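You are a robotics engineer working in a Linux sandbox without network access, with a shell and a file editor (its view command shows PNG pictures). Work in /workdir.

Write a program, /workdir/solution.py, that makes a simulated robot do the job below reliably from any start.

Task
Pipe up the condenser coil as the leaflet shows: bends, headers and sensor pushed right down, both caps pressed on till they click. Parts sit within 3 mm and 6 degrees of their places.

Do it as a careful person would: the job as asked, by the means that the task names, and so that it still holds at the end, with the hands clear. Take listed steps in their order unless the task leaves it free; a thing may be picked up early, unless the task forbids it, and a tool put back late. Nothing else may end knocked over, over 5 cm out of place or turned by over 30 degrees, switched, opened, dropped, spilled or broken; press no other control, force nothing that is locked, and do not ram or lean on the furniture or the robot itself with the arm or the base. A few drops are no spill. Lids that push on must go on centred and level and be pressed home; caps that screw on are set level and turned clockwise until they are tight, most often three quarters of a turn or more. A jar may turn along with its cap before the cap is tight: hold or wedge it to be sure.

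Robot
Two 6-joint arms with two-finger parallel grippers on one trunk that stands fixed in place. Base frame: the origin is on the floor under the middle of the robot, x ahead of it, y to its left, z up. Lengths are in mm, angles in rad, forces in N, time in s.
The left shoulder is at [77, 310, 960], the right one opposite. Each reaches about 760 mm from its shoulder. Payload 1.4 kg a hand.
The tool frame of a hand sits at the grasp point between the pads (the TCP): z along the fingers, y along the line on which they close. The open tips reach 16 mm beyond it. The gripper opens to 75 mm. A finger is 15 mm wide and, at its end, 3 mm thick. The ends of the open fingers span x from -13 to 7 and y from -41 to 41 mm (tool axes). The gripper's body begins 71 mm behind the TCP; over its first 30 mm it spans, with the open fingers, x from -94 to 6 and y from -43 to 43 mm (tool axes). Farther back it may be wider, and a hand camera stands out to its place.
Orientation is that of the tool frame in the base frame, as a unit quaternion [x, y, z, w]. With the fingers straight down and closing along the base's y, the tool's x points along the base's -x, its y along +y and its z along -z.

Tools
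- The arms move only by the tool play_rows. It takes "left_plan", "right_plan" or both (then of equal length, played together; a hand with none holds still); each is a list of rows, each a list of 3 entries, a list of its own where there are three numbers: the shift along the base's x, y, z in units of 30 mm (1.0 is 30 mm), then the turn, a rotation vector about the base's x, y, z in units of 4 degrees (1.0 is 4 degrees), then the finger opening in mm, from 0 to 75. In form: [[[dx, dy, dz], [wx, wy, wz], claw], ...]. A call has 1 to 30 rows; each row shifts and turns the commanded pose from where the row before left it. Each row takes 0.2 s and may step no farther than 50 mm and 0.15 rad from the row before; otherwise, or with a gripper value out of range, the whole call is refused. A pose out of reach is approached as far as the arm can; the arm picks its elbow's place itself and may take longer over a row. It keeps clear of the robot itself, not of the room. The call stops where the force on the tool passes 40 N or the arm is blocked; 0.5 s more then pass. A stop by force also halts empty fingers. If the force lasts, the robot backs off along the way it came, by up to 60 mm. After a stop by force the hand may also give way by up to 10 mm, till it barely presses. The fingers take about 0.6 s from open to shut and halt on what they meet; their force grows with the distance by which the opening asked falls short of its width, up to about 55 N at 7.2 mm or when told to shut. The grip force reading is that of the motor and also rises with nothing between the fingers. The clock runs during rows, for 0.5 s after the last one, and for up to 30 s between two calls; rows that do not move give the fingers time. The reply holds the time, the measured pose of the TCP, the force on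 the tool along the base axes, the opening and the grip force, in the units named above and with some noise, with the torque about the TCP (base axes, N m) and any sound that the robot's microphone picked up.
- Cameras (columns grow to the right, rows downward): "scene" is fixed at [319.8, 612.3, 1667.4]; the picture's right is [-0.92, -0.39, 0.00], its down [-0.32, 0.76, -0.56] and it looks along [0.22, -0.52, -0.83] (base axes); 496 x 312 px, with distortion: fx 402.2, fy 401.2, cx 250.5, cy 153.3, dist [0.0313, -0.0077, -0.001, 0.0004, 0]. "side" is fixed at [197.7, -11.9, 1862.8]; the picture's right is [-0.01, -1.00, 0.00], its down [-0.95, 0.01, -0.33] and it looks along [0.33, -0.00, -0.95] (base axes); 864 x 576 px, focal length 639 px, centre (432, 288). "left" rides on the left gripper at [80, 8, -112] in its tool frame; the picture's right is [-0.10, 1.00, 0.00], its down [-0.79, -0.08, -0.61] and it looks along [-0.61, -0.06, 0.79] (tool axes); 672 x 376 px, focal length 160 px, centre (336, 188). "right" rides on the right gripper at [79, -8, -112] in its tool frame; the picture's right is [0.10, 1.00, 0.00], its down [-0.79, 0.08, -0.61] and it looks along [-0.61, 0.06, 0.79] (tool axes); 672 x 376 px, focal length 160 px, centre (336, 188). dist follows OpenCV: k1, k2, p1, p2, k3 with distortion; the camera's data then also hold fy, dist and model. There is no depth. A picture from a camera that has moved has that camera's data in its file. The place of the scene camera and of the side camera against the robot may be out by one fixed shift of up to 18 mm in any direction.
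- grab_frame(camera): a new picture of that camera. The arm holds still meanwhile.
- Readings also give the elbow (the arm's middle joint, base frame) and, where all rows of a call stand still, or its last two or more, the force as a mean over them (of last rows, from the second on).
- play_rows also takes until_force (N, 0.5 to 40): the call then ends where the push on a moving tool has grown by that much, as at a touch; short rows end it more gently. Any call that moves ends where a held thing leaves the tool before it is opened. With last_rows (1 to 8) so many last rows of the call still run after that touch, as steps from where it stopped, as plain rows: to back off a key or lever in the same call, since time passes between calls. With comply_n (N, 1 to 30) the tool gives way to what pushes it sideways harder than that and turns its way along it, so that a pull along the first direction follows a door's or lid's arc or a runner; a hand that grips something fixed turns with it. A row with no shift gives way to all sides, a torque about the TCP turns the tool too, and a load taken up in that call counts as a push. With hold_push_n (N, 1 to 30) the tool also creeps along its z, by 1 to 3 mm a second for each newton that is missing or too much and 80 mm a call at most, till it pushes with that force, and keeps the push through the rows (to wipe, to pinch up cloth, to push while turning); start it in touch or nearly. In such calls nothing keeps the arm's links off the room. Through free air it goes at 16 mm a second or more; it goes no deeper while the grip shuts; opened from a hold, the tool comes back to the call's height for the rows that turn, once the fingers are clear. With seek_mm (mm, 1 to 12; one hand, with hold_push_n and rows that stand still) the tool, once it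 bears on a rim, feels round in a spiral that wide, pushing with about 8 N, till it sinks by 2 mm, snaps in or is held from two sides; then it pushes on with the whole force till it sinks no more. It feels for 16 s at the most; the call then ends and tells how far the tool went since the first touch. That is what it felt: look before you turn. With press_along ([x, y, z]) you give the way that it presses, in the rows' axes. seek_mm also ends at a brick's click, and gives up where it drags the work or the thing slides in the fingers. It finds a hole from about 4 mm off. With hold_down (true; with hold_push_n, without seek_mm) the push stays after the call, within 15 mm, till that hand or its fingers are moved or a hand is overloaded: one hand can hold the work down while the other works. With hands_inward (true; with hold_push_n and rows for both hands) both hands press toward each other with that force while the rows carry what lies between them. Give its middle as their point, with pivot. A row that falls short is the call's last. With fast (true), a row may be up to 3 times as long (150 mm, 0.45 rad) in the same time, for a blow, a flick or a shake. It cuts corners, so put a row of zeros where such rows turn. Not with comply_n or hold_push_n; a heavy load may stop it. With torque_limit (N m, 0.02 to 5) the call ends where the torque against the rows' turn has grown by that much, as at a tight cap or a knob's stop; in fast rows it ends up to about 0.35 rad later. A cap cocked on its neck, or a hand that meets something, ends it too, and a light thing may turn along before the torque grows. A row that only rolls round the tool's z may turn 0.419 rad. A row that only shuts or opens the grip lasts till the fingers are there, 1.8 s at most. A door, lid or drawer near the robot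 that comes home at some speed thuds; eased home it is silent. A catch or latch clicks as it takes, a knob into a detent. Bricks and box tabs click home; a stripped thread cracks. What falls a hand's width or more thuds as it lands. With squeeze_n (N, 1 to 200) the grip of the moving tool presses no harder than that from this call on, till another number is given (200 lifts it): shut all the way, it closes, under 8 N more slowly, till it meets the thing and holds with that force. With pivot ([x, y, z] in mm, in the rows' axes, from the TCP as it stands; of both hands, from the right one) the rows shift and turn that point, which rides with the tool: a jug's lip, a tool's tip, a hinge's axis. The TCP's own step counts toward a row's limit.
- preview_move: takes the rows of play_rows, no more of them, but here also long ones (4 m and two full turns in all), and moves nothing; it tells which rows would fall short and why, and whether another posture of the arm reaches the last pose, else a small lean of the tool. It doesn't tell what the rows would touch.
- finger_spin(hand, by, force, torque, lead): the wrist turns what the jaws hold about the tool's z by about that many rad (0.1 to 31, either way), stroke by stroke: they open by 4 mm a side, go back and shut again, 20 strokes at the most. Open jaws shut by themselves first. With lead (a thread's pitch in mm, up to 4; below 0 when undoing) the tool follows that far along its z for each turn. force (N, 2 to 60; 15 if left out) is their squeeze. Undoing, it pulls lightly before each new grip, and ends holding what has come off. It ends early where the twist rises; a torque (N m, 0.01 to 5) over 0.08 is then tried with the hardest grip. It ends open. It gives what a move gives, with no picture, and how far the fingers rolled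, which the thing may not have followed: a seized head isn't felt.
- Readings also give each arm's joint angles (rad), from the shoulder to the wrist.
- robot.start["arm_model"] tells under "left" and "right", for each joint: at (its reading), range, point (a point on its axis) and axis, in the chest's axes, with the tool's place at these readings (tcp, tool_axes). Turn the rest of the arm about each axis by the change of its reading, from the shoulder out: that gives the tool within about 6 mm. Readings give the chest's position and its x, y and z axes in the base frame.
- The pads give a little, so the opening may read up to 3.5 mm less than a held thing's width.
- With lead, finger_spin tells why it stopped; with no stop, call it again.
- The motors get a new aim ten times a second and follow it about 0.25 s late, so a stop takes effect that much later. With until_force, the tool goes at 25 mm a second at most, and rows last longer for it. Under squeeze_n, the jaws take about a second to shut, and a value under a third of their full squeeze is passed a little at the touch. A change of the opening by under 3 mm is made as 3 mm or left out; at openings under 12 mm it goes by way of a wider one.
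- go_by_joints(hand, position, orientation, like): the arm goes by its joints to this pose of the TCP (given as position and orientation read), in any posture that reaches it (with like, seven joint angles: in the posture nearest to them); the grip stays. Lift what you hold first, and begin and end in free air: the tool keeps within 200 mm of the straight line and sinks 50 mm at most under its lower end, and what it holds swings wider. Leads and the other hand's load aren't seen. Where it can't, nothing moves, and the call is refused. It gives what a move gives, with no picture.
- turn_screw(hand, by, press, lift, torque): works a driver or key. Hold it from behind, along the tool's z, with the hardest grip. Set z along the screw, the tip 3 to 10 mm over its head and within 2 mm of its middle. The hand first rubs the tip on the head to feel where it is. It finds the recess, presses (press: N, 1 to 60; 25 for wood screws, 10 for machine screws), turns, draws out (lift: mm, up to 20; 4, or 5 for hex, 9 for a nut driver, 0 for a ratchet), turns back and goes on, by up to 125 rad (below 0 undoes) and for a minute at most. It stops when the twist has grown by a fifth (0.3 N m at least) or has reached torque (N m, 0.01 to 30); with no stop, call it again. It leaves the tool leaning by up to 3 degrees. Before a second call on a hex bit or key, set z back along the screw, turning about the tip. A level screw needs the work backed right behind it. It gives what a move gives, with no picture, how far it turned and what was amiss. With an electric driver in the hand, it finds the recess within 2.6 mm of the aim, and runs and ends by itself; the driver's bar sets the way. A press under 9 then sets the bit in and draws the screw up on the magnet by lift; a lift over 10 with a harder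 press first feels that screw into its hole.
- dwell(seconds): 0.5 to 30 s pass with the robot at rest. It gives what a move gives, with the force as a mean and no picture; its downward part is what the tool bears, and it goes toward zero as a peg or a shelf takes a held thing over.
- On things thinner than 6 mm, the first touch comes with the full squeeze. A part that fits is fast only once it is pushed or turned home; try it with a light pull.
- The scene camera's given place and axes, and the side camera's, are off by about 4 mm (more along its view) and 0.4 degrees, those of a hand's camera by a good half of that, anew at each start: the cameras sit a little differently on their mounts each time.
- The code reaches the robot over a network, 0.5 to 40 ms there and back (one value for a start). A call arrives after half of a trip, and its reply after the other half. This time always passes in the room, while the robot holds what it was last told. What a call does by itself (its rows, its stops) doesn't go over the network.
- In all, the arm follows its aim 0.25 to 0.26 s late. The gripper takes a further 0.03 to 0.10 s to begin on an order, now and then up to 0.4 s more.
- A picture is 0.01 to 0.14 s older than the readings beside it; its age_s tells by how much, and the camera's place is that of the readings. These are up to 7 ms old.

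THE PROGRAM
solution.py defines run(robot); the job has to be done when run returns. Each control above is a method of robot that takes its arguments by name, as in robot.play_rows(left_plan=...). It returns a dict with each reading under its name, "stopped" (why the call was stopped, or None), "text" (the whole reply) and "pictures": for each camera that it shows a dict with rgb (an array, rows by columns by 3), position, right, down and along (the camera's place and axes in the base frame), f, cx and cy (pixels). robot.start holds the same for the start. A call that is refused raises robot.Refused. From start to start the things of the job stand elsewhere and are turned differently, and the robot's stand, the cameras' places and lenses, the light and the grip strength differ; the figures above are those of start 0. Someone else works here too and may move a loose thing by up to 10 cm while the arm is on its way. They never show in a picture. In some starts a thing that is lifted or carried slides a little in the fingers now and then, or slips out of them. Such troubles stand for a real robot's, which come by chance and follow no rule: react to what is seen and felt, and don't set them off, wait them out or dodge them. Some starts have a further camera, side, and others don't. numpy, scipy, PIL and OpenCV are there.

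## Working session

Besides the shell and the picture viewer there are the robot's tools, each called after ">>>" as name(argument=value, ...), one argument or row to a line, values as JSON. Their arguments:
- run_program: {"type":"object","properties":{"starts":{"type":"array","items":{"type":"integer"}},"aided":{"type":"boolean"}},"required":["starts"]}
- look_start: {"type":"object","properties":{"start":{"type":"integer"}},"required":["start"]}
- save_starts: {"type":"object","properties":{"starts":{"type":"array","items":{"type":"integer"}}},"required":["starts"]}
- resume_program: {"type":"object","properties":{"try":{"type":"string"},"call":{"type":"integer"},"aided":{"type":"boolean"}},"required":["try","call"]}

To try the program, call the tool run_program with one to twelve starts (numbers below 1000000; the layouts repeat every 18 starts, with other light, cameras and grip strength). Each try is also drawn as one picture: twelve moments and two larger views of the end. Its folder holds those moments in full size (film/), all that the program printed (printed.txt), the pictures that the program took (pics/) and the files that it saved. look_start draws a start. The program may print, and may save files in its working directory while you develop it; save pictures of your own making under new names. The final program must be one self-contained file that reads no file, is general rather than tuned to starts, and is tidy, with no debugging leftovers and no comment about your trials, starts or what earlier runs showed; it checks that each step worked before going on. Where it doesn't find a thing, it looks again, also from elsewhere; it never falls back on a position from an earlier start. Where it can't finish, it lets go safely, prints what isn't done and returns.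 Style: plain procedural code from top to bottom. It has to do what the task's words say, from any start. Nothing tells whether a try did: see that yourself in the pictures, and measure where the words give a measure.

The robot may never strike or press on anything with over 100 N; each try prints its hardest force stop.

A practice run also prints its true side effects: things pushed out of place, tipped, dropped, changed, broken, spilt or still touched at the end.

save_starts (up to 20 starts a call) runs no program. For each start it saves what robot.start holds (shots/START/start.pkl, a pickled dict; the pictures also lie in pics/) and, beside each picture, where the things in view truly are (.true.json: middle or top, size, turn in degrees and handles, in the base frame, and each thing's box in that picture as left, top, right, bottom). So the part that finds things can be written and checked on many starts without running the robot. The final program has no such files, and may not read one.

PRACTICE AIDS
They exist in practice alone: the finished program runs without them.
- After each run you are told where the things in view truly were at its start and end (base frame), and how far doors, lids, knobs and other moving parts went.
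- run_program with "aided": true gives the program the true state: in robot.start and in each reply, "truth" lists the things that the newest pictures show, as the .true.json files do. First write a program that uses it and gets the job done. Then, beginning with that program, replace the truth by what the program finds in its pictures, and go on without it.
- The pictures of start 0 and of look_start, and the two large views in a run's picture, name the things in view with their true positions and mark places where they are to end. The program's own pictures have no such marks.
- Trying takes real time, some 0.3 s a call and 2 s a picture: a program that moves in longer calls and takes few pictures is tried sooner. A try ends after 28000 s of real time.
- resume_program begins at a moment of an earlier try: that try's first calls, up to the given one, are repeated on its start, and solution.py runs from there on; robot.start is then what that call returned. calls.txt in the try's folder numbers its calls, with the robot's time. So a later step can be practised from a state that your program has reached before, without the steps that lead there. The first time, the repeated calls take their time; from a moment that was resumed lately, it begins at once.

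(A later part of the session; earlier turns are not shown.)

```bash
cd /workdir; cat p/c_vision.py p/d_arm.py
```

```text
# ---------------------------------------------------------------- fitting shapes to pictures

SWELL = 0.3  # how far, in pixels, blur and shading may shift all of an outline outwards or inwards


def view(picture):
    U, _, V = np.linalg.svd(np.array([picture['right'], picture['down'], picture['along']]).T)
    return SimpleNamespace(T=frame(U @ V, picture['position']), rgb=np.array(picture['rgb']), blind=[],
                           f=np.array([picture['f'], picture.get('fy', picture['f'])]), dist=picture.get('dist'),
                           c=np.array([picture['cx'], picture['cy']]) - 0.5)


def pixels(v, X):
    """Where points given in the camera's axes appear in its picture."""
    x = X[..., :2] / np.maximum(X[..., 2:], 1.0)
    if v.dist is not None:
        k1, k2, p1, p2, k3 = v.dist
        a, b, r = x[..., 0], x[..., 1], np.minimum((x * x).sum(-1), 2)
        g = 1 + k1 * r + k2 * r ** 2 + k3 * r ** 3
        x = np.stack([a * g + 2 * p1 * a * b + p2 * (r + 2 * a * a), b * g + p1 * (r + 2 * b * b) + 2 * p2 * a * b], -1)
    return x * v.f + v.c


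def sample(image, uv):
    flat = uv.reshape(-1, uv.shape[-2], 2).astype(np.float32)
    parts = [cv2.remap(image, flat[k:k + 30000], None, cv2.INTER_LINEAR, borderMode=cv2.BORDER_REPLICATE)
             for k in range(0, len(flat), 30000)]
    return np.concatenate(parts).reshape(uv.shape[:-1] + image.shape[2:])


def paint(v, shape, T, others, fine):
    """A map of the colour expected at each pixel (plus 16 on the shape itself), and the shape's piece outlines."""
    h, w = v.rgb.shape[:2]
    pieces, own = [*shape, *others, *v.blind], len(shape)
    ends = np.cumsum([0] + [len(X) for _, X in pieces])
    X = np.vstack([X for _, X in pieces])
    W = np.vstack([carry(T, X[:ends[own]]), X[ends[own]:]])
    C = carry(inv(v.T), W)
    uv = pixels(v, C)
    low, high = (pick.reduceat(np.c_[uv, C[:, 2], W[:, 2]], ends[:-1]) for pick in (np.minimum, np.maximum))
    first, last = np.maximum(low[:own, :2].min(0) - 4, 0), np.minimum(high[:own, :2].max(0) + 4, (w, h))
    shown = (low[:, 2] > 12) & (high[:, :2] > first).all(1) & (low[:, :2] < last).all(1)
    beneath = (high[:, 3] - low[:, 3] < 1e-6) | (high[:, 3] < min(low[:own, 3].min(), v.T[2, 3]))
    depth = np.linalg.norm(np.add.reduceat(C, ends[:-1]), axis=1) / np.diff(ends) + 1000 * beneath
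    label, hulls = np.zeros((h * fine, w * fine), np.uint8), []
    for k in sorted(np.flatnonzero(shown), key=lambda k: -depth[k]):
        colour, rim = pieces[k][0], ends[k] + cv2.convexHull(uv[ends[k]:ends[k + 1]].astype(np.float32), returnPoints=False)[:, 0]
        cv2.fillConvexPoly(label, np.round(((uv[rim] + 0.5) * fine - 0.5) * 16).astype(np.int32), int(colour + 16 * (k < own)), 8, 4)
        if k < own and colour != GREY:
            hulls.append((colour, X[rim], uv[rim]))
    return label, hulls


def outline(v, shape, T, others=(), fine=3):
    """Visible edge points, one to a pixel: rows of point (3), pixel (2), normal (2), colour inside and outside."""
    label, hulls = paint(v, shape, T, others, fine)
    rows = [np.zeros((0, 8))]
    for colour, X, uv in hulls:
        side = np.roll(uv, -1, 0) - uv
        length = np.hypot(*side.T) + 1e-9
        run = np.r_[0, np.cumsum(length)]
        t = np.arange(0.5, run[-1], 1.0)
        k = np.searchsorted(run, t) - 1
        a = ((t - run[k]) / length[k])[:, None]
        rows.append(np.c_[X[k] * (1 - a) + np.roll(X, -1, 0)[k] * a, uv[k] + side[k] * a,
                          side[k, 1] / length[k], -side[k, 0] / length[k], np.full(len(k), colour)])
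    o = np.vstack(rows)
    o = o[((o[:, 3:5] > 4) & (o[:, 3:5] < np.array(v.rgb.shape[1::-1]) - 5)).all(1)]
    steps = np.array([-1.6, -0.6, 0.7, 1.5, 2.3])[:, None, None]
    across = ((o[:, 3:5] + steps * o[:, 5:7] + 0.5) * fine).astype(int)
    seen = label[across[..., 1], across[..., 0]]
    beyond = seen[2] % 16
    clean = (seen[:2] == o[:, 7] + 16).all(0) & (seen[2:] % 16 == beyond).all(0) & (beyond != o[:, 7]) & (beyond != HIDDEN)
    return np.c_[o, beyond][clean]


def contrast(o):
    """The change of hue expected across each edge point, or of brightness where the hue is alike.

    Against the pale background brightness counts a little too, as the rim of a shiny part is often dark.
    """
    step = COLOUR[o[:, 7].astype(int)] - COLOUR[o[:, 8].astype(int)]
    hue = step - step.mean(1, keepdims=True)
    size = np.linalg.norm(hue, axis=1, keepdims=True)
    return np.where(size > 35, hue / np.maximum(size, 1) - 0.08 * (o[:, 8:] == GREY), np.sign(step.mean(1, keepdims=True)) / 4)


def edges(v, o, reach):
    """How far along its normal each edge point truly lies, and how strong the edge is there."""
    d = np.arange(-reach - 1, reach + 1.01, 0.5)
    spots = (o[:, None, 3:5] + d[:, None] * o[:, None, 5:7]).astype(np.float32)
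    profile = cv2.remap(v.rgb.astype(np.float32), spots, None, cv2.INTER_CUBIC, borderMode=cv2.BORDER_REPLICATE)
    g = np.einsum('nkc,nc->nk', profile[:, :-2] - profile[:, 2:], contrast(o))
    k = np.argmax(g[:, 1:-1] * np.exp(-0.5 * (d[2:-2] / reach) ** 2), 1) + 1
    a, b, c = (g[np.arange(len(g)), k + step] for step in (-1, 0, 1))
    return d[k + 1] + 0.25 * np.clip((a - c) / np.minimum(a - 2 * b + c, -1e-6), -2, 2), b


def edge_motion(v, T, o):
    """How each edge point moves along its normal with a twist of the shape, and with a swelling of the outline."""
    A = inv(v.T) @ T
    C, n = carry(A, o[:, :3]), o[:, 5:7] * v.f
    g = np.c_[n / C[:, 2:], -(n * C[:, :2]).sum(1) / C[:, 2] ** 2] @ A[:3, :3]
    return np.c_[g, np.cross(o[:, :3], g), np.ones(len(o))]


def fit(views, shape, T, cov, reaches=(4, 3, 2, 1.5, 1.5), others=(), expected=None):
    """Refine a pose from its outlines. cov is the doubt about the expected pose (T if none), in the shape's axes."""
    expected = T if expected is None else expected
    prior = np.zeros((7, 7))
    prior[:6, :6], prior[6, 6] = np.linalg.inv(cov), 1 / SWELL ** 2
    for reach in reaches:
        seen = [(v, o) for v, o in ((v, outline(v, shape, T, others)) for v in views) if len(o)]
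        if not seen:
            return SimpleNamespace(T=expected, cov=cov, score=0.0, count=0, points=0)
        d, strength = np.hstack([edges(v, o, reach) for v, o in seen])
        J = np.vstack([edge_motion(v, T, o) for v, o in seen])
        x, x0 = np.zeros(7), np.r_[untwist(inv(T) @ expected), 0]
        for _ in range(5):
            w = np.clip((strength - 2) / 8, 0, 1) / (1 + ((d - J @ x) / (reach / 5)) ** 2) * 2 / reach ** 2
            H = J.T @ (J * w[:, None]) + prior
            x = np.linalg.solve(H, J.T @ (w * d) + prior @ x0)
        T = T @ twist(x[:6])
    good = (abs(d - J @ x) < 0.6) & (strength > 4)
    return SimpleNamespace(T=T, cov=np.linalg.inv(H)[:6, :6], score=good.mean(), count=good.sum(), points=len(good))


def grid(span, step):
    axes = [np.arange(-(s // step), s // step + 1) * step for s in span]
    return np.stack(np.meshgrid(*axes), -1).reshape(-1, len(span))


def search(v, shape, T, cov, span, step=2, others=(), tries=3):
    """Fit a shape that may lie as far as span from T along each of the world's axes."""
    o = outline(v, shape, T, others)
    if len(o) < 10:
        return fit([v], shape, T, cov, others=others)
    o = o[::max(1, len(o) // 200)]
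    shifts, soft, n = grid(span, step) @ T[:3, :3], cv2.GaussianBlur(v.rgb.astype(np.float32), (0, 0), 1.5), 1.5 * o[:, 5:7]
    uv = pixels(v, carry(inv(v.T) @ T, o[:, :3] + shifts[:, None]))
    merit = np.clip(((sample(soft, uv - n) - sample(soft, uv + n)) * contrast(o)).sum(2), -20, 20).mean(1)
    fits = []
    for _ in range(tries):
        best = shifts[merit.argmax()]
        merit[np.linalg.norm(shifts - best, axis=1) < 2.5 * step] = -99
        fits.append(fit([v], shape, T @ frame(p=best), cov, (4, 3, 3, 2, 1.5, 1.5), others, T))
    return max(fits, key=worth)


def worth(f):
    return f.count * f.score


def hue(rgb):
    return 3 * (rgb - rgb.mean(-1, keepdims=True)) / (rgb.sum(-1, keepdims=True) + 30)


def likeness(v, colour):
    """For each pixel, how much it looks like that colour (0 to 1)."""
    if not hasattr(v, 'like'):
        h = cv2.GaussianBlur(hue(v.rgb.astype(np.float32)), (0, 0), 0.6)
        h -= np.median(h[::4, ::4].reshape(-1, 3), 0)
        size, v.like = np.linalg.norm(h, axis=-1), {}
        for c in (COPPER, RED, BLUE, YELLOW, SLATE):
            ideal = hue(COLOUR[c]).astype(np.float32)
            full = np.linalg.norm(ideal)
            angle = np.arccos(np.clip(h @ ideal / (size + 1e-6) / full, -1, 1))
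            vivid = np.clip(size / full * 2.5 - 0.3, 0, 1) * (np.clip(size / full * 4 - 1.4, 0, 1) if c == BLUE else 1)
            v.like[c] = (255 * vivid * np.exp(-0.5 * (angle / 0.27) ** 2)).astype(np.uint8)
        v.like[GREY] = 255 - np.max([v.like[c] for c in (COPPER, RED, BLUE, YELLOW)], 0)
    return v.like[colour] / np.float32(255)


def spot_coil(v, centre, span, yaws):
    """A rough pose of the coil, from where its mouths and its five coloured rings match the picture."""
    marks = [(COPPER, m + [0, 0, -5]) for m in MOUTHS] + [(GREY, m + [0, PITCH / 2, -12]) for m in MOUTHS]
    marks += [(colour, p) for colour, c in RINGS for p in ring(c + [0, 0, PLATE], 10.5, n=10)]
    colours, points = np.array([m[0] for m in marks]), np.array([m[1] for m in marks])
    images, found = {c: likeness(v, c) for c in set(colours)}, []
    for yaw in yaws:
        for places in np.array_split(centre + grid(span, 3), 12):
            uv = pixels(v, carry(inv(v.T), places[:, None] + carry(at(0, 0, 0, yaw), points)))
            merit = sum(sample(image, uv[:, colours == c]).sum(1) for c, image in images.items())
            found.append((merit.max(), at(*places[merit.argmax()], yaw)))
    return max(found, key=lambda f: f[0])[1]


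# ---------------------------------------------------------------- the arms

SIDE = {'left': 1, 'right': -1}
UPPER, FORE, WRIST, HAND, OFFSET = 264.0, 252.2, 73.85, 166.45, 43.85
LOW = np.radians([-147, -87, 16.6, -87, 3, -116.5])
HIGH = np.radians([172, 117, 174, 87, 177, 116.5])
BERTH = np.array([0, 0, -90, 0, 18, 0])  # degrees to keep from these limits: the elbow may be straight, the wrist not
STIFFNESS = np.array([80, 80, 80, 10, 10, 10]) * 1000.0  # N mm per rad
FRICTION = np.radians([0.35, 0.75, 0.8, 0.5, 0.4, 0.5])  # how far a joint trails its command
PLAY = np.radians([0.15, 0.04, 0.01, 0.01, 0.02, 0.03])  # how far a link trails its motor
FLEX = np.radians([0, 0.14, -0.14, 0.54, 1.53, 0]) / 1000  # how far a link sags, per N mm of a 1 kg hand
# The unknowns of an arm: joint offsets, the pose of its base and the pose of its camera on the hand.
USUAL = np.r_[np.radians([0, 0, 0.7, 0, 0, 0]), 0, 0, 0, np.radians([0, -1.05, 0]), np.zeros(6)]
DOUBT = np.r_[np.radians([0.5, 0.4, 0.5, 1.5, 1.5, 2]), 14, 14, 3, np.radians([0.3, 0.3, 0.4]),
              2, 1.7, 1.5, np.radians([0.2, 0.2, 0.2])]
SCATTER = spread(0.4, 0.4, 0.35, 0.1, 0.1, 0.08)  # what the model leaves unexplained, at the tool


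def shoulder(hand):
    return np.array([60, 300 * SIDE[hand], 960.0])


def bearing_of(hand, T):
    return np.degrees(np.arctan2(*(T[:3, 3] - shoulder(hand))[1::-1]))


def forward(hand, q):
    s, pitch = SIDE[hand], q[1] + q[2] + q[3]
    slopes, links = np.array([q[1], q[1] + q[2] - 0.24, pitch]), np.array([UPPER, FORE, WRIST])
    A = turn('z', -s * q[0])
    R = A @ turn('y', pitch) @ turn('x', -s * (q[4] - np.pi / 2)) @ turn('z', -s * q[5])
    return frame(R, shoulder(hand) + A @ [20 + links @ np.sin(slopes), 0, links @ np.cos(slopes)] + R @ [OFFSET, 0, HAND])


def inverse(hand, T):
    """Joint angles for one pose or many, and the reach that the arm has to spare."""
    s, R = SIDE[hand], T[..., :3, :3]
    w = T[..., :3, 3] - R @ [OFFSET, 0, HAND] - shoulder(hand)
    bearing = np.arctan2(w[..., 1], w[..., 0])
    c, n = np.cos(bearing)[..., None], np.sin(bearing)[..., None]
    ahead, aside = c * R[..., 0, :] + n * R[..., 1, :], c * R[..., 1, :] - n * R[..., 0, :]
    pitch = np.arctan2(ahead[..., 2], R[..., 2, 2]) % (2 * np.pi)
    r, h = np.hypot(w[..., 0], w[..., 1]) - 20 - WRIST * np.sin(pitch), w[..., 2] - WRIST * np.cos(pitch)
    elbow = np.arccos(np.clip((r * r + h * h - UPPER ** 2 - FORE ** 2) / (2 * UPPER * FORE), -1, 1))
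    lift = np.arctan2(r, h) - np.arctan2(FORE * np.sin(elbow), UPPER + FORE * np.cos(elbow))
    q = np.stack([-s * bearing, lift, elbow + 0.24, pitch - lift - elbow - 0.24,
                  np.pi / 2 + s * np.arcsin(np.clip(aside[..., 2], -1, 1)), -s * np.arctan2(aside[..., 0], aside[..., 1])], -1)
    return q, UPPER + FORE - np.hypot(r, h)


def jacobian(hand, q):
    """The tool's twist, in its own axes, for each joint."""
    back = inv(forward(hand, q))
    return np.array([untwist(back @ forward(hand, q + step)) for step in 1e-5 * np.eye(6)]).T / 1e-5


def torques(hand, q, force, point=(0, 0, 0)):
    """The joint torques of a force (base axes) at a point of the tool."""
    force = forward(hand, q)[:3, :3].T @ force
    return jacobian(hand, q).T @ np.r_[force, np.cross(point, force)]


def pointing(x, y, z, bearing, tilt, roll=0):
    """A tool pose whose fingers lean from straight down towards a bearing; at roll 0 the camera is underneath."""
    return frame(turn('z', np.radians(bearing)) @ turn('y', np.radians(180 - tilt)) @ turn('z', np.radians(roll)), (x, y, z))


def read_pose(hand):
    q = np.delete(np.array(S.reading[hand + '_joint angles']), 2)
    return frame(forward(hand, q)[:3, :3], S.reading[hand + '_position'])


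def set_up_arm(hand):
    T = read_pose(hand)
    q = inverse(hand, T)[0]
    S.arms[hand] = SimpleNamespace(
        q=q, command=T, opening=75.0, held=None, model=USUAL.copy(), cov=np.diag(DOUBT ** 2), drift=np.eye(4),
        mount=inv(T) @ view(S.reading['pictures'][hand]).T, slack=np.zeros(6), settled=0, tremor=1.0)


def base_error(hand):
    pivot = frame(p=shoulder(hand))
    return pivot @ twist(S.arms[hand].model[6:12]) @ inv(pivot)


def joint_error(hand, q):
    arm = S.arms[hand]
    return arm.model[:6] + FLEX * torques(hand, q, [0, 0, -9.81], (-44, 0, -120)) - PLAY * arm.slack


def tool_pose(hand, q=None):
    """Where the tool truly is at these joint readings."""
    q = S.arms[hand].q if q is None else q
    return base_error(hand) @ forward(hand, q + joint_error(hand, q)) @ S.arms[hand].drift


def camera_mount(hand):
    return S.arms[hand].mount @ twist(S.arms[hand].model[12:])


def joints_for(hand, T):
    """The joint readings at which the tool truly is at T."""
    q = inverse(hand, inv(base_error(hand)) @ T @ inv(S.arms[hand].drift))[0]
    return np.clip(q - joint_error(hand, q - joint_error(hand, q)), LOW, HIGH)


def margin(hand, T):
    """How far poses are from the end of the arm's reach (mm) and from the limits of its joints (degrees)."""
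    q, reach = inverse(hand, inv(base_error(hand)) @ T)
    q = q - S.arms[hand].model[:6]
    return np.minimum(reach, (np.degrees(np.minimum(q - LOW, HIGH - q)) - BERTH).min(-1))


def take_reading(reading):
    S.reading = reading
    S.heard += [line for line in reading['text'].split('\n') if line.startswith('heard')]
    for hand, arm in S.arms.items():
        arm.q = inverse(hand, read_pose(hand))[0]
        arm.slack = np.clip((commanded(hand) - arm.q) / np.radians(0.1), -1, 1)


def commanded(hand):
    return inverse(hand, S.arms[hand].command)[0]


def play(hand, joints, opening=None, **options):
    """Command these joint angles, one row each. Returns why the call was stopped, if it was."""
    arm = S.arms[hand]
    arm.opening = arm.opening if opening is None else float(opening)
    for first in range(0, len(joints), 30):
        rows, aim = [], arm.command
        for q in joints[first:first + 30]:
            T = forward(hand, np.clip(q, LOW, HIGH))
            T[:3, 3] = aim[:3, 3] + (T[:3, 3] - aim[:3, 3]).round(1)  # as the robot rounds it
            spin = Rotation.from_matrix(T[:3, :3] @ aim[:3, :3].T).as_rotvec(degrees=True)
            rows.append([((T[:3, 3] - aim[:3, 3]) / 30).tolist(), (spin / 4).tolist(), arm.opening])
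            aim = T
        try:
            reading = S.robot.play_rows(**{hand + '_plan': rows}, **options)
        except S.robot.Refused as refusal:
            raise Trouble(f'a move was refused ({refusal})')
        arm.command = aim
        take_reading(reading)
        if reading['stopped'] or 'out of reach' in reading['text']:  # the robot goes on from where it has got to
            arm.command, arm.settled = read_pose(hand), 0
            note('STOP', reading['stopped'] or reading['text'][reading['text'].index('out of reach'):][:150])
        if reading['stopped']:
            return reading['stopped']
    return None


def steps(hand, q0, q1, length=30, angle=0.11):
    """Joint angles from q0 to q1, so close that no row moves or turns the tool by more than is given."""
    count = 1
    while True:
        way = np.linspace(q0, q1, count + 1)
        poses = [forward(hand, q) for q in way]
        moves = np.array([untwist(inv(a) @ b) for a, b in zip(poses, poses[1:])])
        excess = max(np.linalg.norm(moves[:, :3], axis=1).max() / length, np.linalg.norm(moves[:, 3:], axis=1).max() / angle)
        if excess <= 1:
            return list(way[1:])
        count = max(count + 1, int(count * excess))


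def glance(hand):
    """A picture from a hand's camera, placed by the arm's model."""
    arm = S.arms[hand]
    v = view(S.robot.grab_frame(camera=hand)['pictures'][hand])
    arm.q, arm.drift = inverse(hand, v.T @ inv(arm.mount))[0], np.eye(4)
    place_view(hand, v)
    return v


def look(hand):
    """A glance. If it shows the coil, its place and the arm's model are corrected by that."""
    arm, v = S.arms[hand], glance(hand)
    mount = camera_mount(hand)
    A = np.hstack([jacobian(hand, arm.q), adjoint(inv(tool_pose(hand)) @ frame(p=shoulder(hand))), adjoint(mount)])
    to_coil = -adjoint(inv(S.coil) @ tool_pose(hand))
    A = to_coil @ A
    cov = A @ arm.cov @ A.T + to_coil @ SCATTER @ to_coil.T
    others = standing() + held_shape(hand, v.T)
    if np.trace(cov[:3, :3]) > 6 ** 2:
        start = spot_coil(v, S.coil[:3, 3], (48, 48, 24), [yaw_of(S.coil)])
        found = fit([v], COIL, start, cov, (6, 5, 4, 3, 2, 2, 1.5, 1.5), others, S.coil)
    else:
        found = fit([v], COIL, S.coil, cov, (3, 2, 1.5, 1.5), others)
    v.anchored = found.score > 0.55 and found.count > 100
    if v.anchored:
        gain = arm.cov @ A.T @ np.linalg.inv(cov)
        arm.model = arm.model + gain @ untwist(inv(S.coil) @ found.T)
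        arm.cov = arm.cov - gain @ (cov - found.cov) @ gain.T
        arm.drift = inv(tool_pose(hand)) @ S.coil @ inv(found.T) @ v.T @ inv(camera_mount(hand))
        place_view(hand, v)
    return v


def place_view(hand, v):
    T = tool_pose(hand)
    v.T, v.blind = T @ camera_mount(hand), moved(gripper_shape(S.reading[hand + '_width']), T)


def standing(skip=()):
    """The pieces of all parts that are not in a hand, in the world's axes."""
    parts = [part for part in S.parts if part.T is not None and not any(part is other for other in skip)]
    return [piece for part in parts for piece in moved(part.shape, part.T)]


def scenery(skip=()):
    return standing(skip) + moved(COIL + COIL_BODY, S.coil) + S.fixtures


def held_shape(hand, camera):
    part = S.arms[hand].held
    return moved(part.shape, camera @ part.grip) if part else []
```

```bash
cd /workdir; cat p/e_move.py p/g_grasp.py
```

```text
# ---------------------------------------------------------------- moving without touching

CORNER, CELL, CELLS = np.array([100, -750]), 2.0, (450, 750)
GAPS = (0, 2, 4, 6, 8, 12)
NEVER = -1000.0
LENS = np.array([80.0, 0, -112])
TREMOR = np.radians([0.3, 0.95, -0.85, 0.3, -0.35, 0.35])  # about each joint's friction, phased so that the tool moves little


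def gripper_points(opening):
    """Points on the fingers, the body and the camera, in the tool's axes."""
    points = []
    for z in np.r_[16:-20:-4, -20:-61:-8]:
        front, back, t, u = (np.interp(-z, -FINGER[:, 0], column) for column in FINGER[:, 1:].T)
        for a in np.linspace(0, 1, int((front - back) / 8) + 2):
            points += [[front + (back - front) * a, s * (opening / 2 + y), z] for y in (0, t + (u - t) * a) for s in (1, -1)]
    points += [[x, y, z] for x in np.linspace(-94, 6, 9) for y in np.linspace(-43, 43, 8) for z in (-68, -85)
               if z == -68 or x in (-94, 6) or abs(y) == 43]
    points += [p for z in (-105, -130, -160, -190, -220) for p in ring((-44, 0, z), 30, n=12)]
    points += [[x, 0, z] for x in range(-10, 80, 10) for z in (-130, -120)]
    camera = np.array([[0, 1, 0], [-0.79, 0, -0.61], [-0.61, 0, 0.79]])
    points += [LENS + np.array([a, b, c]) @ camera for a in np.linspace(-24, 24, 7) for b in (-16, -8, 0, 8, 16)
               for c in (-32, -24, -16, -8, 0) if b == -16 or c == 0]
    return np.array(points)


def relief(skip=(), taking=()):
    """Height maps of the table with all that is on it, grown by each of the GAPS.

    The sensor falls over at a touch, so it is grown three times as much unless it is to be taken.
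    """
    frail = [part for part in S.parts if part.kind == 'sensor' and part.T is not None and not part.seated
             and not any(part is other for other in [*skip, *taking])]
    firm = height_map(scenery(skip) + moved(LEAFLET, S.coil), TABLE)
    wary = height_map([piece for part in frail for piece in moved(part.shape, part.T)], 0)
    return [np.maximum(grown(firm, gap), grown(wary, 3 * gap)) for gap in GAPS]


def height_map(pieces, floor):
    """The rack and the holders are drawn a little low, as the fingertips may brush them."""
    heights = np.full(CELLS, floor, np.float32)
    for top, X in sorted(((X[:, 2].max() - 2 * (colour == SLATE), X) for colour, X in pieces), key=lambda piece: piece[0]):
        uv = ((X[:, :2] - CORNER)[:, ::-1] / CELL * 16).astype(np.int32)
        cv2.fillConvexPoly(heights, cv2.convexHull(uv), float(top), 8, 4)
    return heights


def grown(heights, gap):
    return cv2.dilate(heights, cv2.getStructuringElement(cv2.MORPH_ELLIPSE, (gap + 1, gap + 1))) + gap


def least_gap(maps, W):
    """For each row of points, the widest of the GAPS that they keep, or -5 if they touch."""
    i, j = np.moveaxis(np.clip(np.round((W[..., :2] - CORNER) / CELL).astype(int), 0, np.array(CELLS) - 1), -1, 0)
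    gaps = np.full(len(W), -5.0)
    for gap, heights in zip(GAPS, maps):
        gaps[(W[..., 2] > heights[i, j]).all(1)] = gap
    return gaps


def clearance(maps, poses, points):
    """The same for points that ride with each of these poses."""
    return np.concatenate([least_gap(maps, points @ some[:, :3, :3].transpose(0, 2, 1) + some[:, None, :3, 3])
                           for some in np.array_split(poses, len(poses) // 300 + 1)])


def in_sight(maps, poses, spot):
    """For each tool pose, how free the camera's view is of a spot given in the tool's axes (0 to 1)."""
    lines = [np.linspace(np.add(spot, (0, y, 0)), LENS + (0, y, 0), 26)[5:] for y in (-9, 0, 9)]
    return np.mean([np.interp(clearance(maps, poses, line), [-5, 0, 4], [0, 0.7, 1]) for line in lines], 0)


def reach_merit(hand, poses, lifts=(0, 20)):
    """How well tool poses suit an arm; far below 0 if not at all."""
    reach = np.min([margin(hand, up(z) @ poses) for z in lifts], 0)
    wrist = poses[:, :3, 3] + poses[:, :3, :3] @ [-OFFSET, 0, -HAND]
    return np.where((reach > -1) & (wrist[:, 1] * SIDE[hand] > -80), np.interp(reach, [-1, 2, 8, 20], [-200, 0, 20, 30]), NEVER)


def fitness(hand, poses, maps, points):
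    """The same, together with the room that these points of the hand have."""
    merit = reach_merit(hand, poses)
    ok = merit > NEVER
    merit[ok] += np.interp(clearance(maps, poses[ok], points), [-5, 0, 2, 4, 8], [NEVER, -25, 0, 15, 22])
    return merit


def hand_points(hand):
    arm = S.arms[hand]
    load = [X[::4] for _, X in held_shape(hand, camera_mount(hand))]
    return np.vstack([gripper_points(max(arm.opening, S.reading[hand + '_width']))] + load)


def rest_pose(hand):
    return pointing(330, 370 * SIDE[hand], 1010, 0, 10)


def raised(hand, T, height):
    """T lifted by that height, and drawn towards the shoulder as far as is needed to stay in reach."""
    inward = (shoulder(hand) - T[:3, 3]) * [1, 1, 0]
    options = np.array([frame(p=inward / np.linalg.norm(inward) * d + [0, 0, height]) @ T for d in range(0, 200, 10)])
    return options[np.argmax(inverse(hand, inv(base_error(hand)) @ options)[1] > 3)]


def travel(hand, T, opening=None):
    """Take the tool to T through free air, by the lowest way that keeps clear of everything."""
    arm, maps = S.arms[hand], relief()
    points, here = hand_points(hand), tool_pose(hand)
    best = None
    for first, last in sorted(((a, b) for a in (0, 30, 70, 120, 200) for b in (0, 30, 70, 120, 200)), key=sum):
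        stops = [raised(hand, pose, height) for pose, height in ((here, first), (T, last)) if height] + [T]
        way = [commanded(hand)]
        for stop in stops:
            way += steps(hand, way[-1], joints_for(hand, stop))
        error = base_error(hand), joint_error(hand, way[-1])
        fine = np.array([error[0] @ forward(hand, q + error[1]) for a, b in zip(way, way[1:]) for q in np.linspace(a, b, 5)[1:]])
        gaps = np.minimum(clearance(maps, fine, points), clearance(maps, up(-8) @ fine, points) + 6)
        from_ends = np.minimum(*(np.linalg.norm(fine[:, :3, 3] - end[:3, 3], axis=1) for end in (here, T)))
        lack = np.maximum(np.minimum(from_ends / 3 - 5, 12) - gaps, 0).sum()
        if best is None or lack < best[0]:
            best = lack, way[1:]
        if lack == 0:
            break
    arm.drift, arm.settled, arm.tremor = np.eye(4), 0, 1.0
    if best[0] > 0: note('lack', best[0])
    if play(hand, eased(best[1]), opening):
        raise Trouble('a move was stopped')


def use(hand):
    """Park the hand that was last at work, unless it is this one."""
    if S.busy not in (hand, None):
        travel(S.busy, rest_pose(S.busy))
    S.busy = hand


def eased(way):
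    """The same way with a gentle end."""
    return way if len(way) < 2 else way[:-1] + [0.4 * way[-2] + 0.6 * way[-1], 0.1 * way[-2] + 0.9 * way[-1], way[-1]]


def trembling(way, first, last):
    sizes = np.linspace(first, last, len(way))
    return [q + (-1) ** k * size * TREMOR for k, (q, size) in enumerate(zip(way, sizes))]


def glide(hand, T, step=3, force=0, point=(0, 0, 0)):
    """A short straight move. A tremor that fades at its end keeps the joints from sticking short of T.

    With a force, each joint is commanded as far ahead as it will yield when that point of the tool presses down.
    """
    arm = S.arms[hand]
    arm.slack = np.zeros(6)
    goal = joints_for(hand, T)
    goal = goal + torques(hand, goal, [0, 0, -force], point) / STIFFNESS
    way = steps(hand, commanded(hand), goal, step, 0.04)
    way = way + [goal] * (len(way) % 2)
    least, some, most = arm.tremor * np.array([0.6, 1.4, 1.8])
    stopped = play(hand, trembling(way, some, most) + trembling([goal] * 14, most, least) + [goal])
    arm.slack = np.zeros(6)
    return stopped


def miss(hand, T, point):
    return carry(tool_pose(hand), point) - carry(T, point)


def settle(hand, T, point, within=1.5, tries=4, height=4):
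    """Glide to T in free air. Where the arm comes to rest is taken for its command, which cancels its sag."""
    arm = S.arms[hand]
    if margin(hand, T) < -2:
        raise Trouble('a pose is out of reach')
    for _ in range(tries):
        stopped = glide(hand, T)
        if stopped and arm.tremor == 1 and not arm.held:  # fingertips that brush the table make much of the tremor
            arm.tremor = 0.5
            stopped = glide(hand, T)
        if stopped or np.linalg.norm(miss(hand, T, point)) > 35:
            arm.command, arm.settled = read_pose(hand), 0
            raise Trouble('the arm is held up')
        trust, arm.settled = max(0.9 / (1 + arm.settled), 0.3), arm.settled + 1
        arm.command = forward(hand, arm.q * trust + commanded(hand) * (1 - trust))
        error = miss(hand, T, point)
        note('settle', error)
        if np.hypot(*error[:2]) < within and abs(error[2]) < height:
            break


def set_fingers(hand, opening):
    play(hand, [commanded(hand)] * 2, opening)
    return S.reading[hand + '_width']


# ---------------------------------------------------------------- choosing a grasp

TIP = np.array([3.0, 0, 16])  # the corner of the fingertips that is lowest when the camera is underneath
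PAD = np.array([-4.0, 0, 7])  # the middle of the pads' ends
EDGE = np.array([-3.0, 0, 12.5])  # the point of the pads that can meet a thin part that lies on the table
CLEAR = 16  # how much wider than a part the fingers open
ASKEW = 15  # the fitness that is lost with each degree that a part leans as it is seated
SEAT, STAND, LAY = range(3)  # what is done with a part that is taken
CHOICES = [(20, SEAT), (20, STAND), (0, SEAT), (0, STAND), (20, LAY), (0, LAY), (-30, SEAT), (-30, STAND), (-30, LAY),
           (-60, LAY), (-100, LAY)]  # in order of liking, each with the least fitness that it needs


def grasp(R, spot, point, width, cost=0.0, clear=CLEAR, dip=0.0, flaw=0.0):
    """The tool turned by R in a part's axes, with a point of the tool at a spot of the part. It dips lower to grip."""
    return SimpleNamespace(T=frame(R, np.subtract(spot, R @ point)), width=width, opening=width + clear, cost=cost, dip=dip, flaw=flaw)


def pinches(bearings, tilts, height, width, past=0.0, cost=0.0, clear=CLEAR):
    """Grasps of something upright, with a level closing axis and the fingertips at that height, that far past its middle."""
    return [grasp(pointing(0, 0, 0, b, t)[:3, :3], carry(at(0, 0, height, b), (past, 0, 0)), TIP, width,
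                  cost + 0.2 * abs(t - 35), clear) for b in bearings for t in tilts]


def cap_grasps(width):
    """The flatter the hand lies, the higher it has to grip to keep its camera off the table."""
    around = range(0, 360, 5)
    return (pinches(around, range(10, 53, 2), 5, width, 1.5) + pinches(around, [54], 8, width, 2, 8)
            + pinches(around, [56], 12.2, width, 0.5, 25))


def tube_grasps(spots, leans, width):
    """Grasps of a tube along x, with the fingers leaning along it."""
    return [grasp(turn('z', side) @ turn('y', np.radians(180 - lean)), spot, PAD, width, 0.15 * abs(lean) + 0.1 * abs(spot[0]))
            for spot in spots for lean in leans for side in (0, np.pi)]


def header_grasps(r, stub):
    """A header is hard to place by eye when the camera looks along it from the level of its tube."""
    grasps = pinches(range(0, 360, 6), range(20, 78, 4), 75, 2 * stub, 3)
    grasps += tube_grasps([(x, 0, 60) for x in (-55, -35, 35, 55)], range(-30, 61, 6), 2 * r)
    for g in grasps:
        g.flaw = np.clip(80 - np.linalg.norm((carry(g.T, LENS) - [0, 0, 60])[1:]), 0, 50)
    return grasps


def across(spot, axis, width):
    """A hold on a tube: its spot, the lines along which the fingers may close, and its width."""
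    return np.array(spot), ring((0, 0, 0), 1 / 1.004, axis, 40), width


def spanning(spot, slant, width):
    """A hold round the whole of a bend: on both legs, or slanting from one foot to the far shoulder."""
    return np.array(spot), np.outer((1, -1), turn('y', np.radians(-slant))[:, 0]), width


GRASPS = {
    'bend': (pinches((90, -90), [*range(14, 54, 2), *range(54, 59)], 11.5, 50.8, 1.2) + pinches((90, -90), [56], 12.3, 50.8, 1.2, 4)
             + tube_grasps([(0, 0, 36.65)], range(-30, 64, 3), 12.7)),
    'inlet header': header_grasps(9.5, 7.9),
    'outlet header': header_grasps(7.94, 6.35),
    'red cap': cap_grasps(21.3),
    'blue cap': cap_grasps(18),
    'sensor': pinches(range(0, 360, 5), range(10, 66, 3), 30, 15.7, 2.5, clear=26),
}
HOLDS = {
    'bend': ([spanning((0, 0, 13), 0, 50.8)] + [spanning((-2.3 * s, 0, 16), a * s, 55.5) for s in (1, -1) for a in (25, 30, 35, 40, 45)]
             + [across((19.05 * np.cos(a), 0, 17.6 + 19.05 * np.sin(a)), (-np.sin(a), 0, np.cos(a)), 12.7) for a in np.radians(range(0, 181, 15))]
             + [across((x, 0, z), (0, 0, 1), 12.7) for x in (-19.05, 19.05) for z in (6, 12)]),
    'inlet header': [across((0, 0, 83), (0, 0, 1), 15.8)] + [across((x, 0, 60), (1, 0, 0), 19) for x in (-25, 25)],
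    'outlet header': [across((0, 0, 83), (0, 0, 1), 12.7)] + [across((x, 0, 60), (1, 0, 0), 15.9) for x in (-25, 25)],
    'red cap': [across((0, 0, 10), (0, 0, 1), 21.3)],
    'blue cap': [across((0, 0, 10), (0, 0, 1), 18)],
    'sensor': [across((0, 0, 37), (0, 0, 1), 15.7)],
}
STEADY = ('bend', 'red cap', 'blue cap')  # parts that right themselves when they are stood a little askew
LYING = {'bend': 6.4, 'inlet header': 7, 'outlet header': 6.5, 'red cap': 11, 'blue cap': 9.3, 'sensor': 7.6}  # height of the foot


def fallen_grasps(part):
    """Grasps of a part that lies anyhow, with a nearly level closing axis and the fingers at any lean.

    Where there is little room, the fingers barely open, and find the last of the way down by themselves.
    """
    grasps, above = [], part.T[2, :3]
    manners = (PAD, CLEAR, 3, 0), (EDGE, CLEAR, 3, 8), (EDGE, 6, 3, 14), (EDGE, 5, 7, 30), (EDGE, 5, 11, 50), (EDGE, 5, 14, 70)
    for spot, lines, width in HOLDS[part.kind]:
        for y in lines[abs(lines @ above) < 0.35]:
            z = (y * (y @ above) - above) / np.sqrt(1 - (y @ above) ** 2)
            cost = 80 * abs(y @ above) + 0.3 * np.linalg.norm(np.cross(y, spot - middle_of(part.kind)))
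            for lean in range(-40, 53, 4):
                R = np.array([np.cross(y, z), y, z]).T @ turn('y', np.radians(-lean))
                grasps += [grasp(R, spot + dip * above, point, width, cost + 0.1 * abs(lean), clear, dip, flaw)
                           for point, clear, dip, flaw in manners]
    return grasps


def stances(kind, G):
    """The ways to leave a part on the table that is gripped from G (in its axes), with a merit for each."""
    roll = 0 if kind in TURNS else np.degrees(np.arctan2(G[1, 1], G[0, 1]))
    ways = [(100 - abs(a), up(TABLE) @ twist(np.r_[0, 0, 0, G[:3, 1] * np.radians(a)])) for a in ((0, 7, -7) if kind in STEADY else (0,))]
    ways += [(0, up(TABLE + LYING[kind]) @ frame(turn('x', s * np.pi / 2)) @ at(0, 0, 0, -roll)) for s in (1, -1)]
    return [(merit, T) for merit, T in ways if abs((T @ G)[2, 1]) < 0.27 and (T @ G)[2, 2] < -0.4]


def bare_table():
    return [np.full(CELLS, TABLE + gap, np.float32) for gap in GAPS]


def leaving_merit(kind, grasps):
    """For each grasp, the merit of the best way in which it can leave the part on the table: above 0 if that is upright."""
    merit, points = np.full(len(grasps), NEVER), gripper_points(40)
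    for k, g in enumerate(grasps):
        for bonus, T in stances(kind, g.T):
            if carry(T @ g.T, points)[:, 2].min() > TABLE + (3 if bonus else -1):
                merit[k] = max(merit[k], bonus)
    return merit


def ways_round(kind, T):
    return [T @ at(0, 0, 0, angle) for angle in TURNS.get(kind, range(0, 360, 15))]


def seatings(kind, seat):
    """The poses in which a part can enter its seat. Where the arm's reach ends, a short part may lean a little."""
    return [leaning(T, angle) for angle in ((0, 2, 4, 6) if kind in STEADY else (0,)) for T in ways_round(kind, seat)]


def ratings(hand, kind, grasps, places, maps, wanted=True, taking=True):
    """The fitness of each wanted grasp for a part at each of these places. Taking it also needs a good view of it."""
    poses, flaws = np.array([g.T for g in grasps]), np.array([g.flaw for g in grasps])
    openings = np.array([g.opening if taking else g.width + CLEAR for g in grasps])
    merit = np.full((len(places), len(poses)), NEVER)
    for opening in set(openings):
        points = gripper_points(opening)
        for row, T in zip(merit, places):
            some = wanted & (openings == opening) & (abs(poses[:, :3, 1] @ T[2, :3]) < (0.4 if taking else 0.27))
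            row[some] = fitness(hand, T @ poses[some], maps, points)
            if taking:
                row[some] -= flaws[some] + 40 * (1 - in_sight(maps, T @ poses[some], PAD))
            else:
                row[some] -= ASKEW * lean_of(T)
    return merit


def plan(parts, grasps, targets, least, whim, wish=None):
    """The best part, hand and grasp, of those with at least that fitness at the part and at one of the targets, if any.

    whim varies the choice, and wish gives each hand a further merit for each grasp.
    """
    kind, options = parts[0].kind, []
    before, after = relief(taking=parts), relief(parts if len(parts) == 1 else ())
    for hand in SIDE:
        taking = ratings(hand, kind, grasps, [part.T for part in parts], before, wish[hand] > NEVER / 2 if wish else True)
        putting = ratings(hand, kind, grasps, targets, after, taking.max(0) >= least, False).max(0) if targets else least
        merit = np.where((taking >= least) & (putting >= least), taking + putting, NEVER)
        merit += S.random.normal(0, whim, merit.shape) - [g.cost for g in grasps] + (wish[hand] if wish else 0)
        for row, part in zip(merit, parts):
            row += 10 * (part.T[2, 3] < TABLE + 3) + SIDE[hand] * part.T[1, 3] / 20  # leave what both hands can reach
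            options.append(SimpleNamespace(merit=row.max(), part=part, hand=hand, grasp=grasps[row.argmax()], targets=targets))
    best = max(options, key=lambda option: option.merit)
    return best if best.merit > NEVER / 2 else None


def free_spots(kind, stance=up(TABLE)):
    """Poses in which such a part can rest on the table in that stance, with room around it."""
    spots = np.array([at(x, y, 0, yaw) for x in range(370, 660, 30) for y in range(-480, 481, 30) for yaw in range(0, 360, 30)])
    around = np.vstack([ring((*X.mean(0)[:2], TABLE + 12.5), r, n=8) for _, X in moved(SHAPES[kind], stance) for r in (8, 20)])
    return spots[clearance(relief(), spots, around) == GAPS[-1]] @ stance


def handy_spots(kind, seat, least):
    """Free places on the table from which a part is taken well with the grasp that best suits its seat.

    There are two lists: the best places, and the best of those that the other hand can reach too.
    """
    maps, grasps, suits = relief(), GRASPS[kind], {}
    for hand, side in SIDE.items():
        taking = ratings(hand, kind, grasps, [at(430, 250 * side, TABLE, yaw) for yaw in range(0, 360, 30)], bare_table()).max(0)
        seating = ratings(hand, kind, grasps, seatings(kind, seat), maps, taking >= least, False).max(0)
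        worse = np.minimum(taking, seating)
        suits[hand] = np.where(worse >= least, worse - [g.cost / 2 for g in grasps], NEVER)
    hand = max(SIDE, key=lambda name: suits[name].max())
    if suits[hand].max() == NEVER:
        return []
    g, spots = grasps[suits[hand].argmax()], free_spots(kind)
    merit = fitness(hand, spots @ g.T, maps, gripper_points(g.opening)) - 40 * (1 - in_sight(maps, spots @ g.T, PAD))
    order = np.argsort(np.linalg.norm(spots[:, :2, 3] - [430, 250 * SIDE[hand]], axis=1) / 100 - merit)
    spots = spots[order[merit[order] >= least]]
    return [[T for spot in some[:30 if kind in TURNS else 6] for T in ways_round(kind, spot)]
            for some in (spots, spots[abs(spots[:, 1, 3]) < 70]) if len(some)]


def choose(parts, job, wish=None):
    """A plan that leads straight to the seat if there is a good one, or else to a spot where the grip is changed."""
    upright = [part for part in parts if lean_of(part.T) < 9 or part is job.part and job.entered]
    fallen = [(part, fallen_grasps(part)) for part in parts if not wish and not any(part is other for other in upright)]
    leaving, whim, seats = {}, min(2 * job.tries, 8), seatings(job.kind, job.seat)
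    for least, aim in sorted(CHOICES, key=lambda choice: job.set_down * choice[1]):
        option = None
        if upright and aim != LAY:
            for targets in [seats] if aim == SEAT else handy_spots(job.kind, job.seat, least):
                option = option or plan(upright, GRASPS[job.kind], targets, least, whim, wish)
        for k, (part, grasps) in enumerate(fallen):
            if not option and aim == SEAT and job.kind not in STEADY:
                option = plan([part], grasps, seats, least, whim)
            elif not option and aim != SEAT:
                leaving[k] = leaving[k] if k in leaving else leaving_merit(job.kind, grasps)
                merit = np.where((leaving[k] > 0) | (aim == LAY), leaving[k], NEVER)
                option = plan([part], grasps, [], least, whim, dict.fromkeys(SIDE, merit))
        if option:
            option.direct = aim == SEAT
            return option
    return None
```

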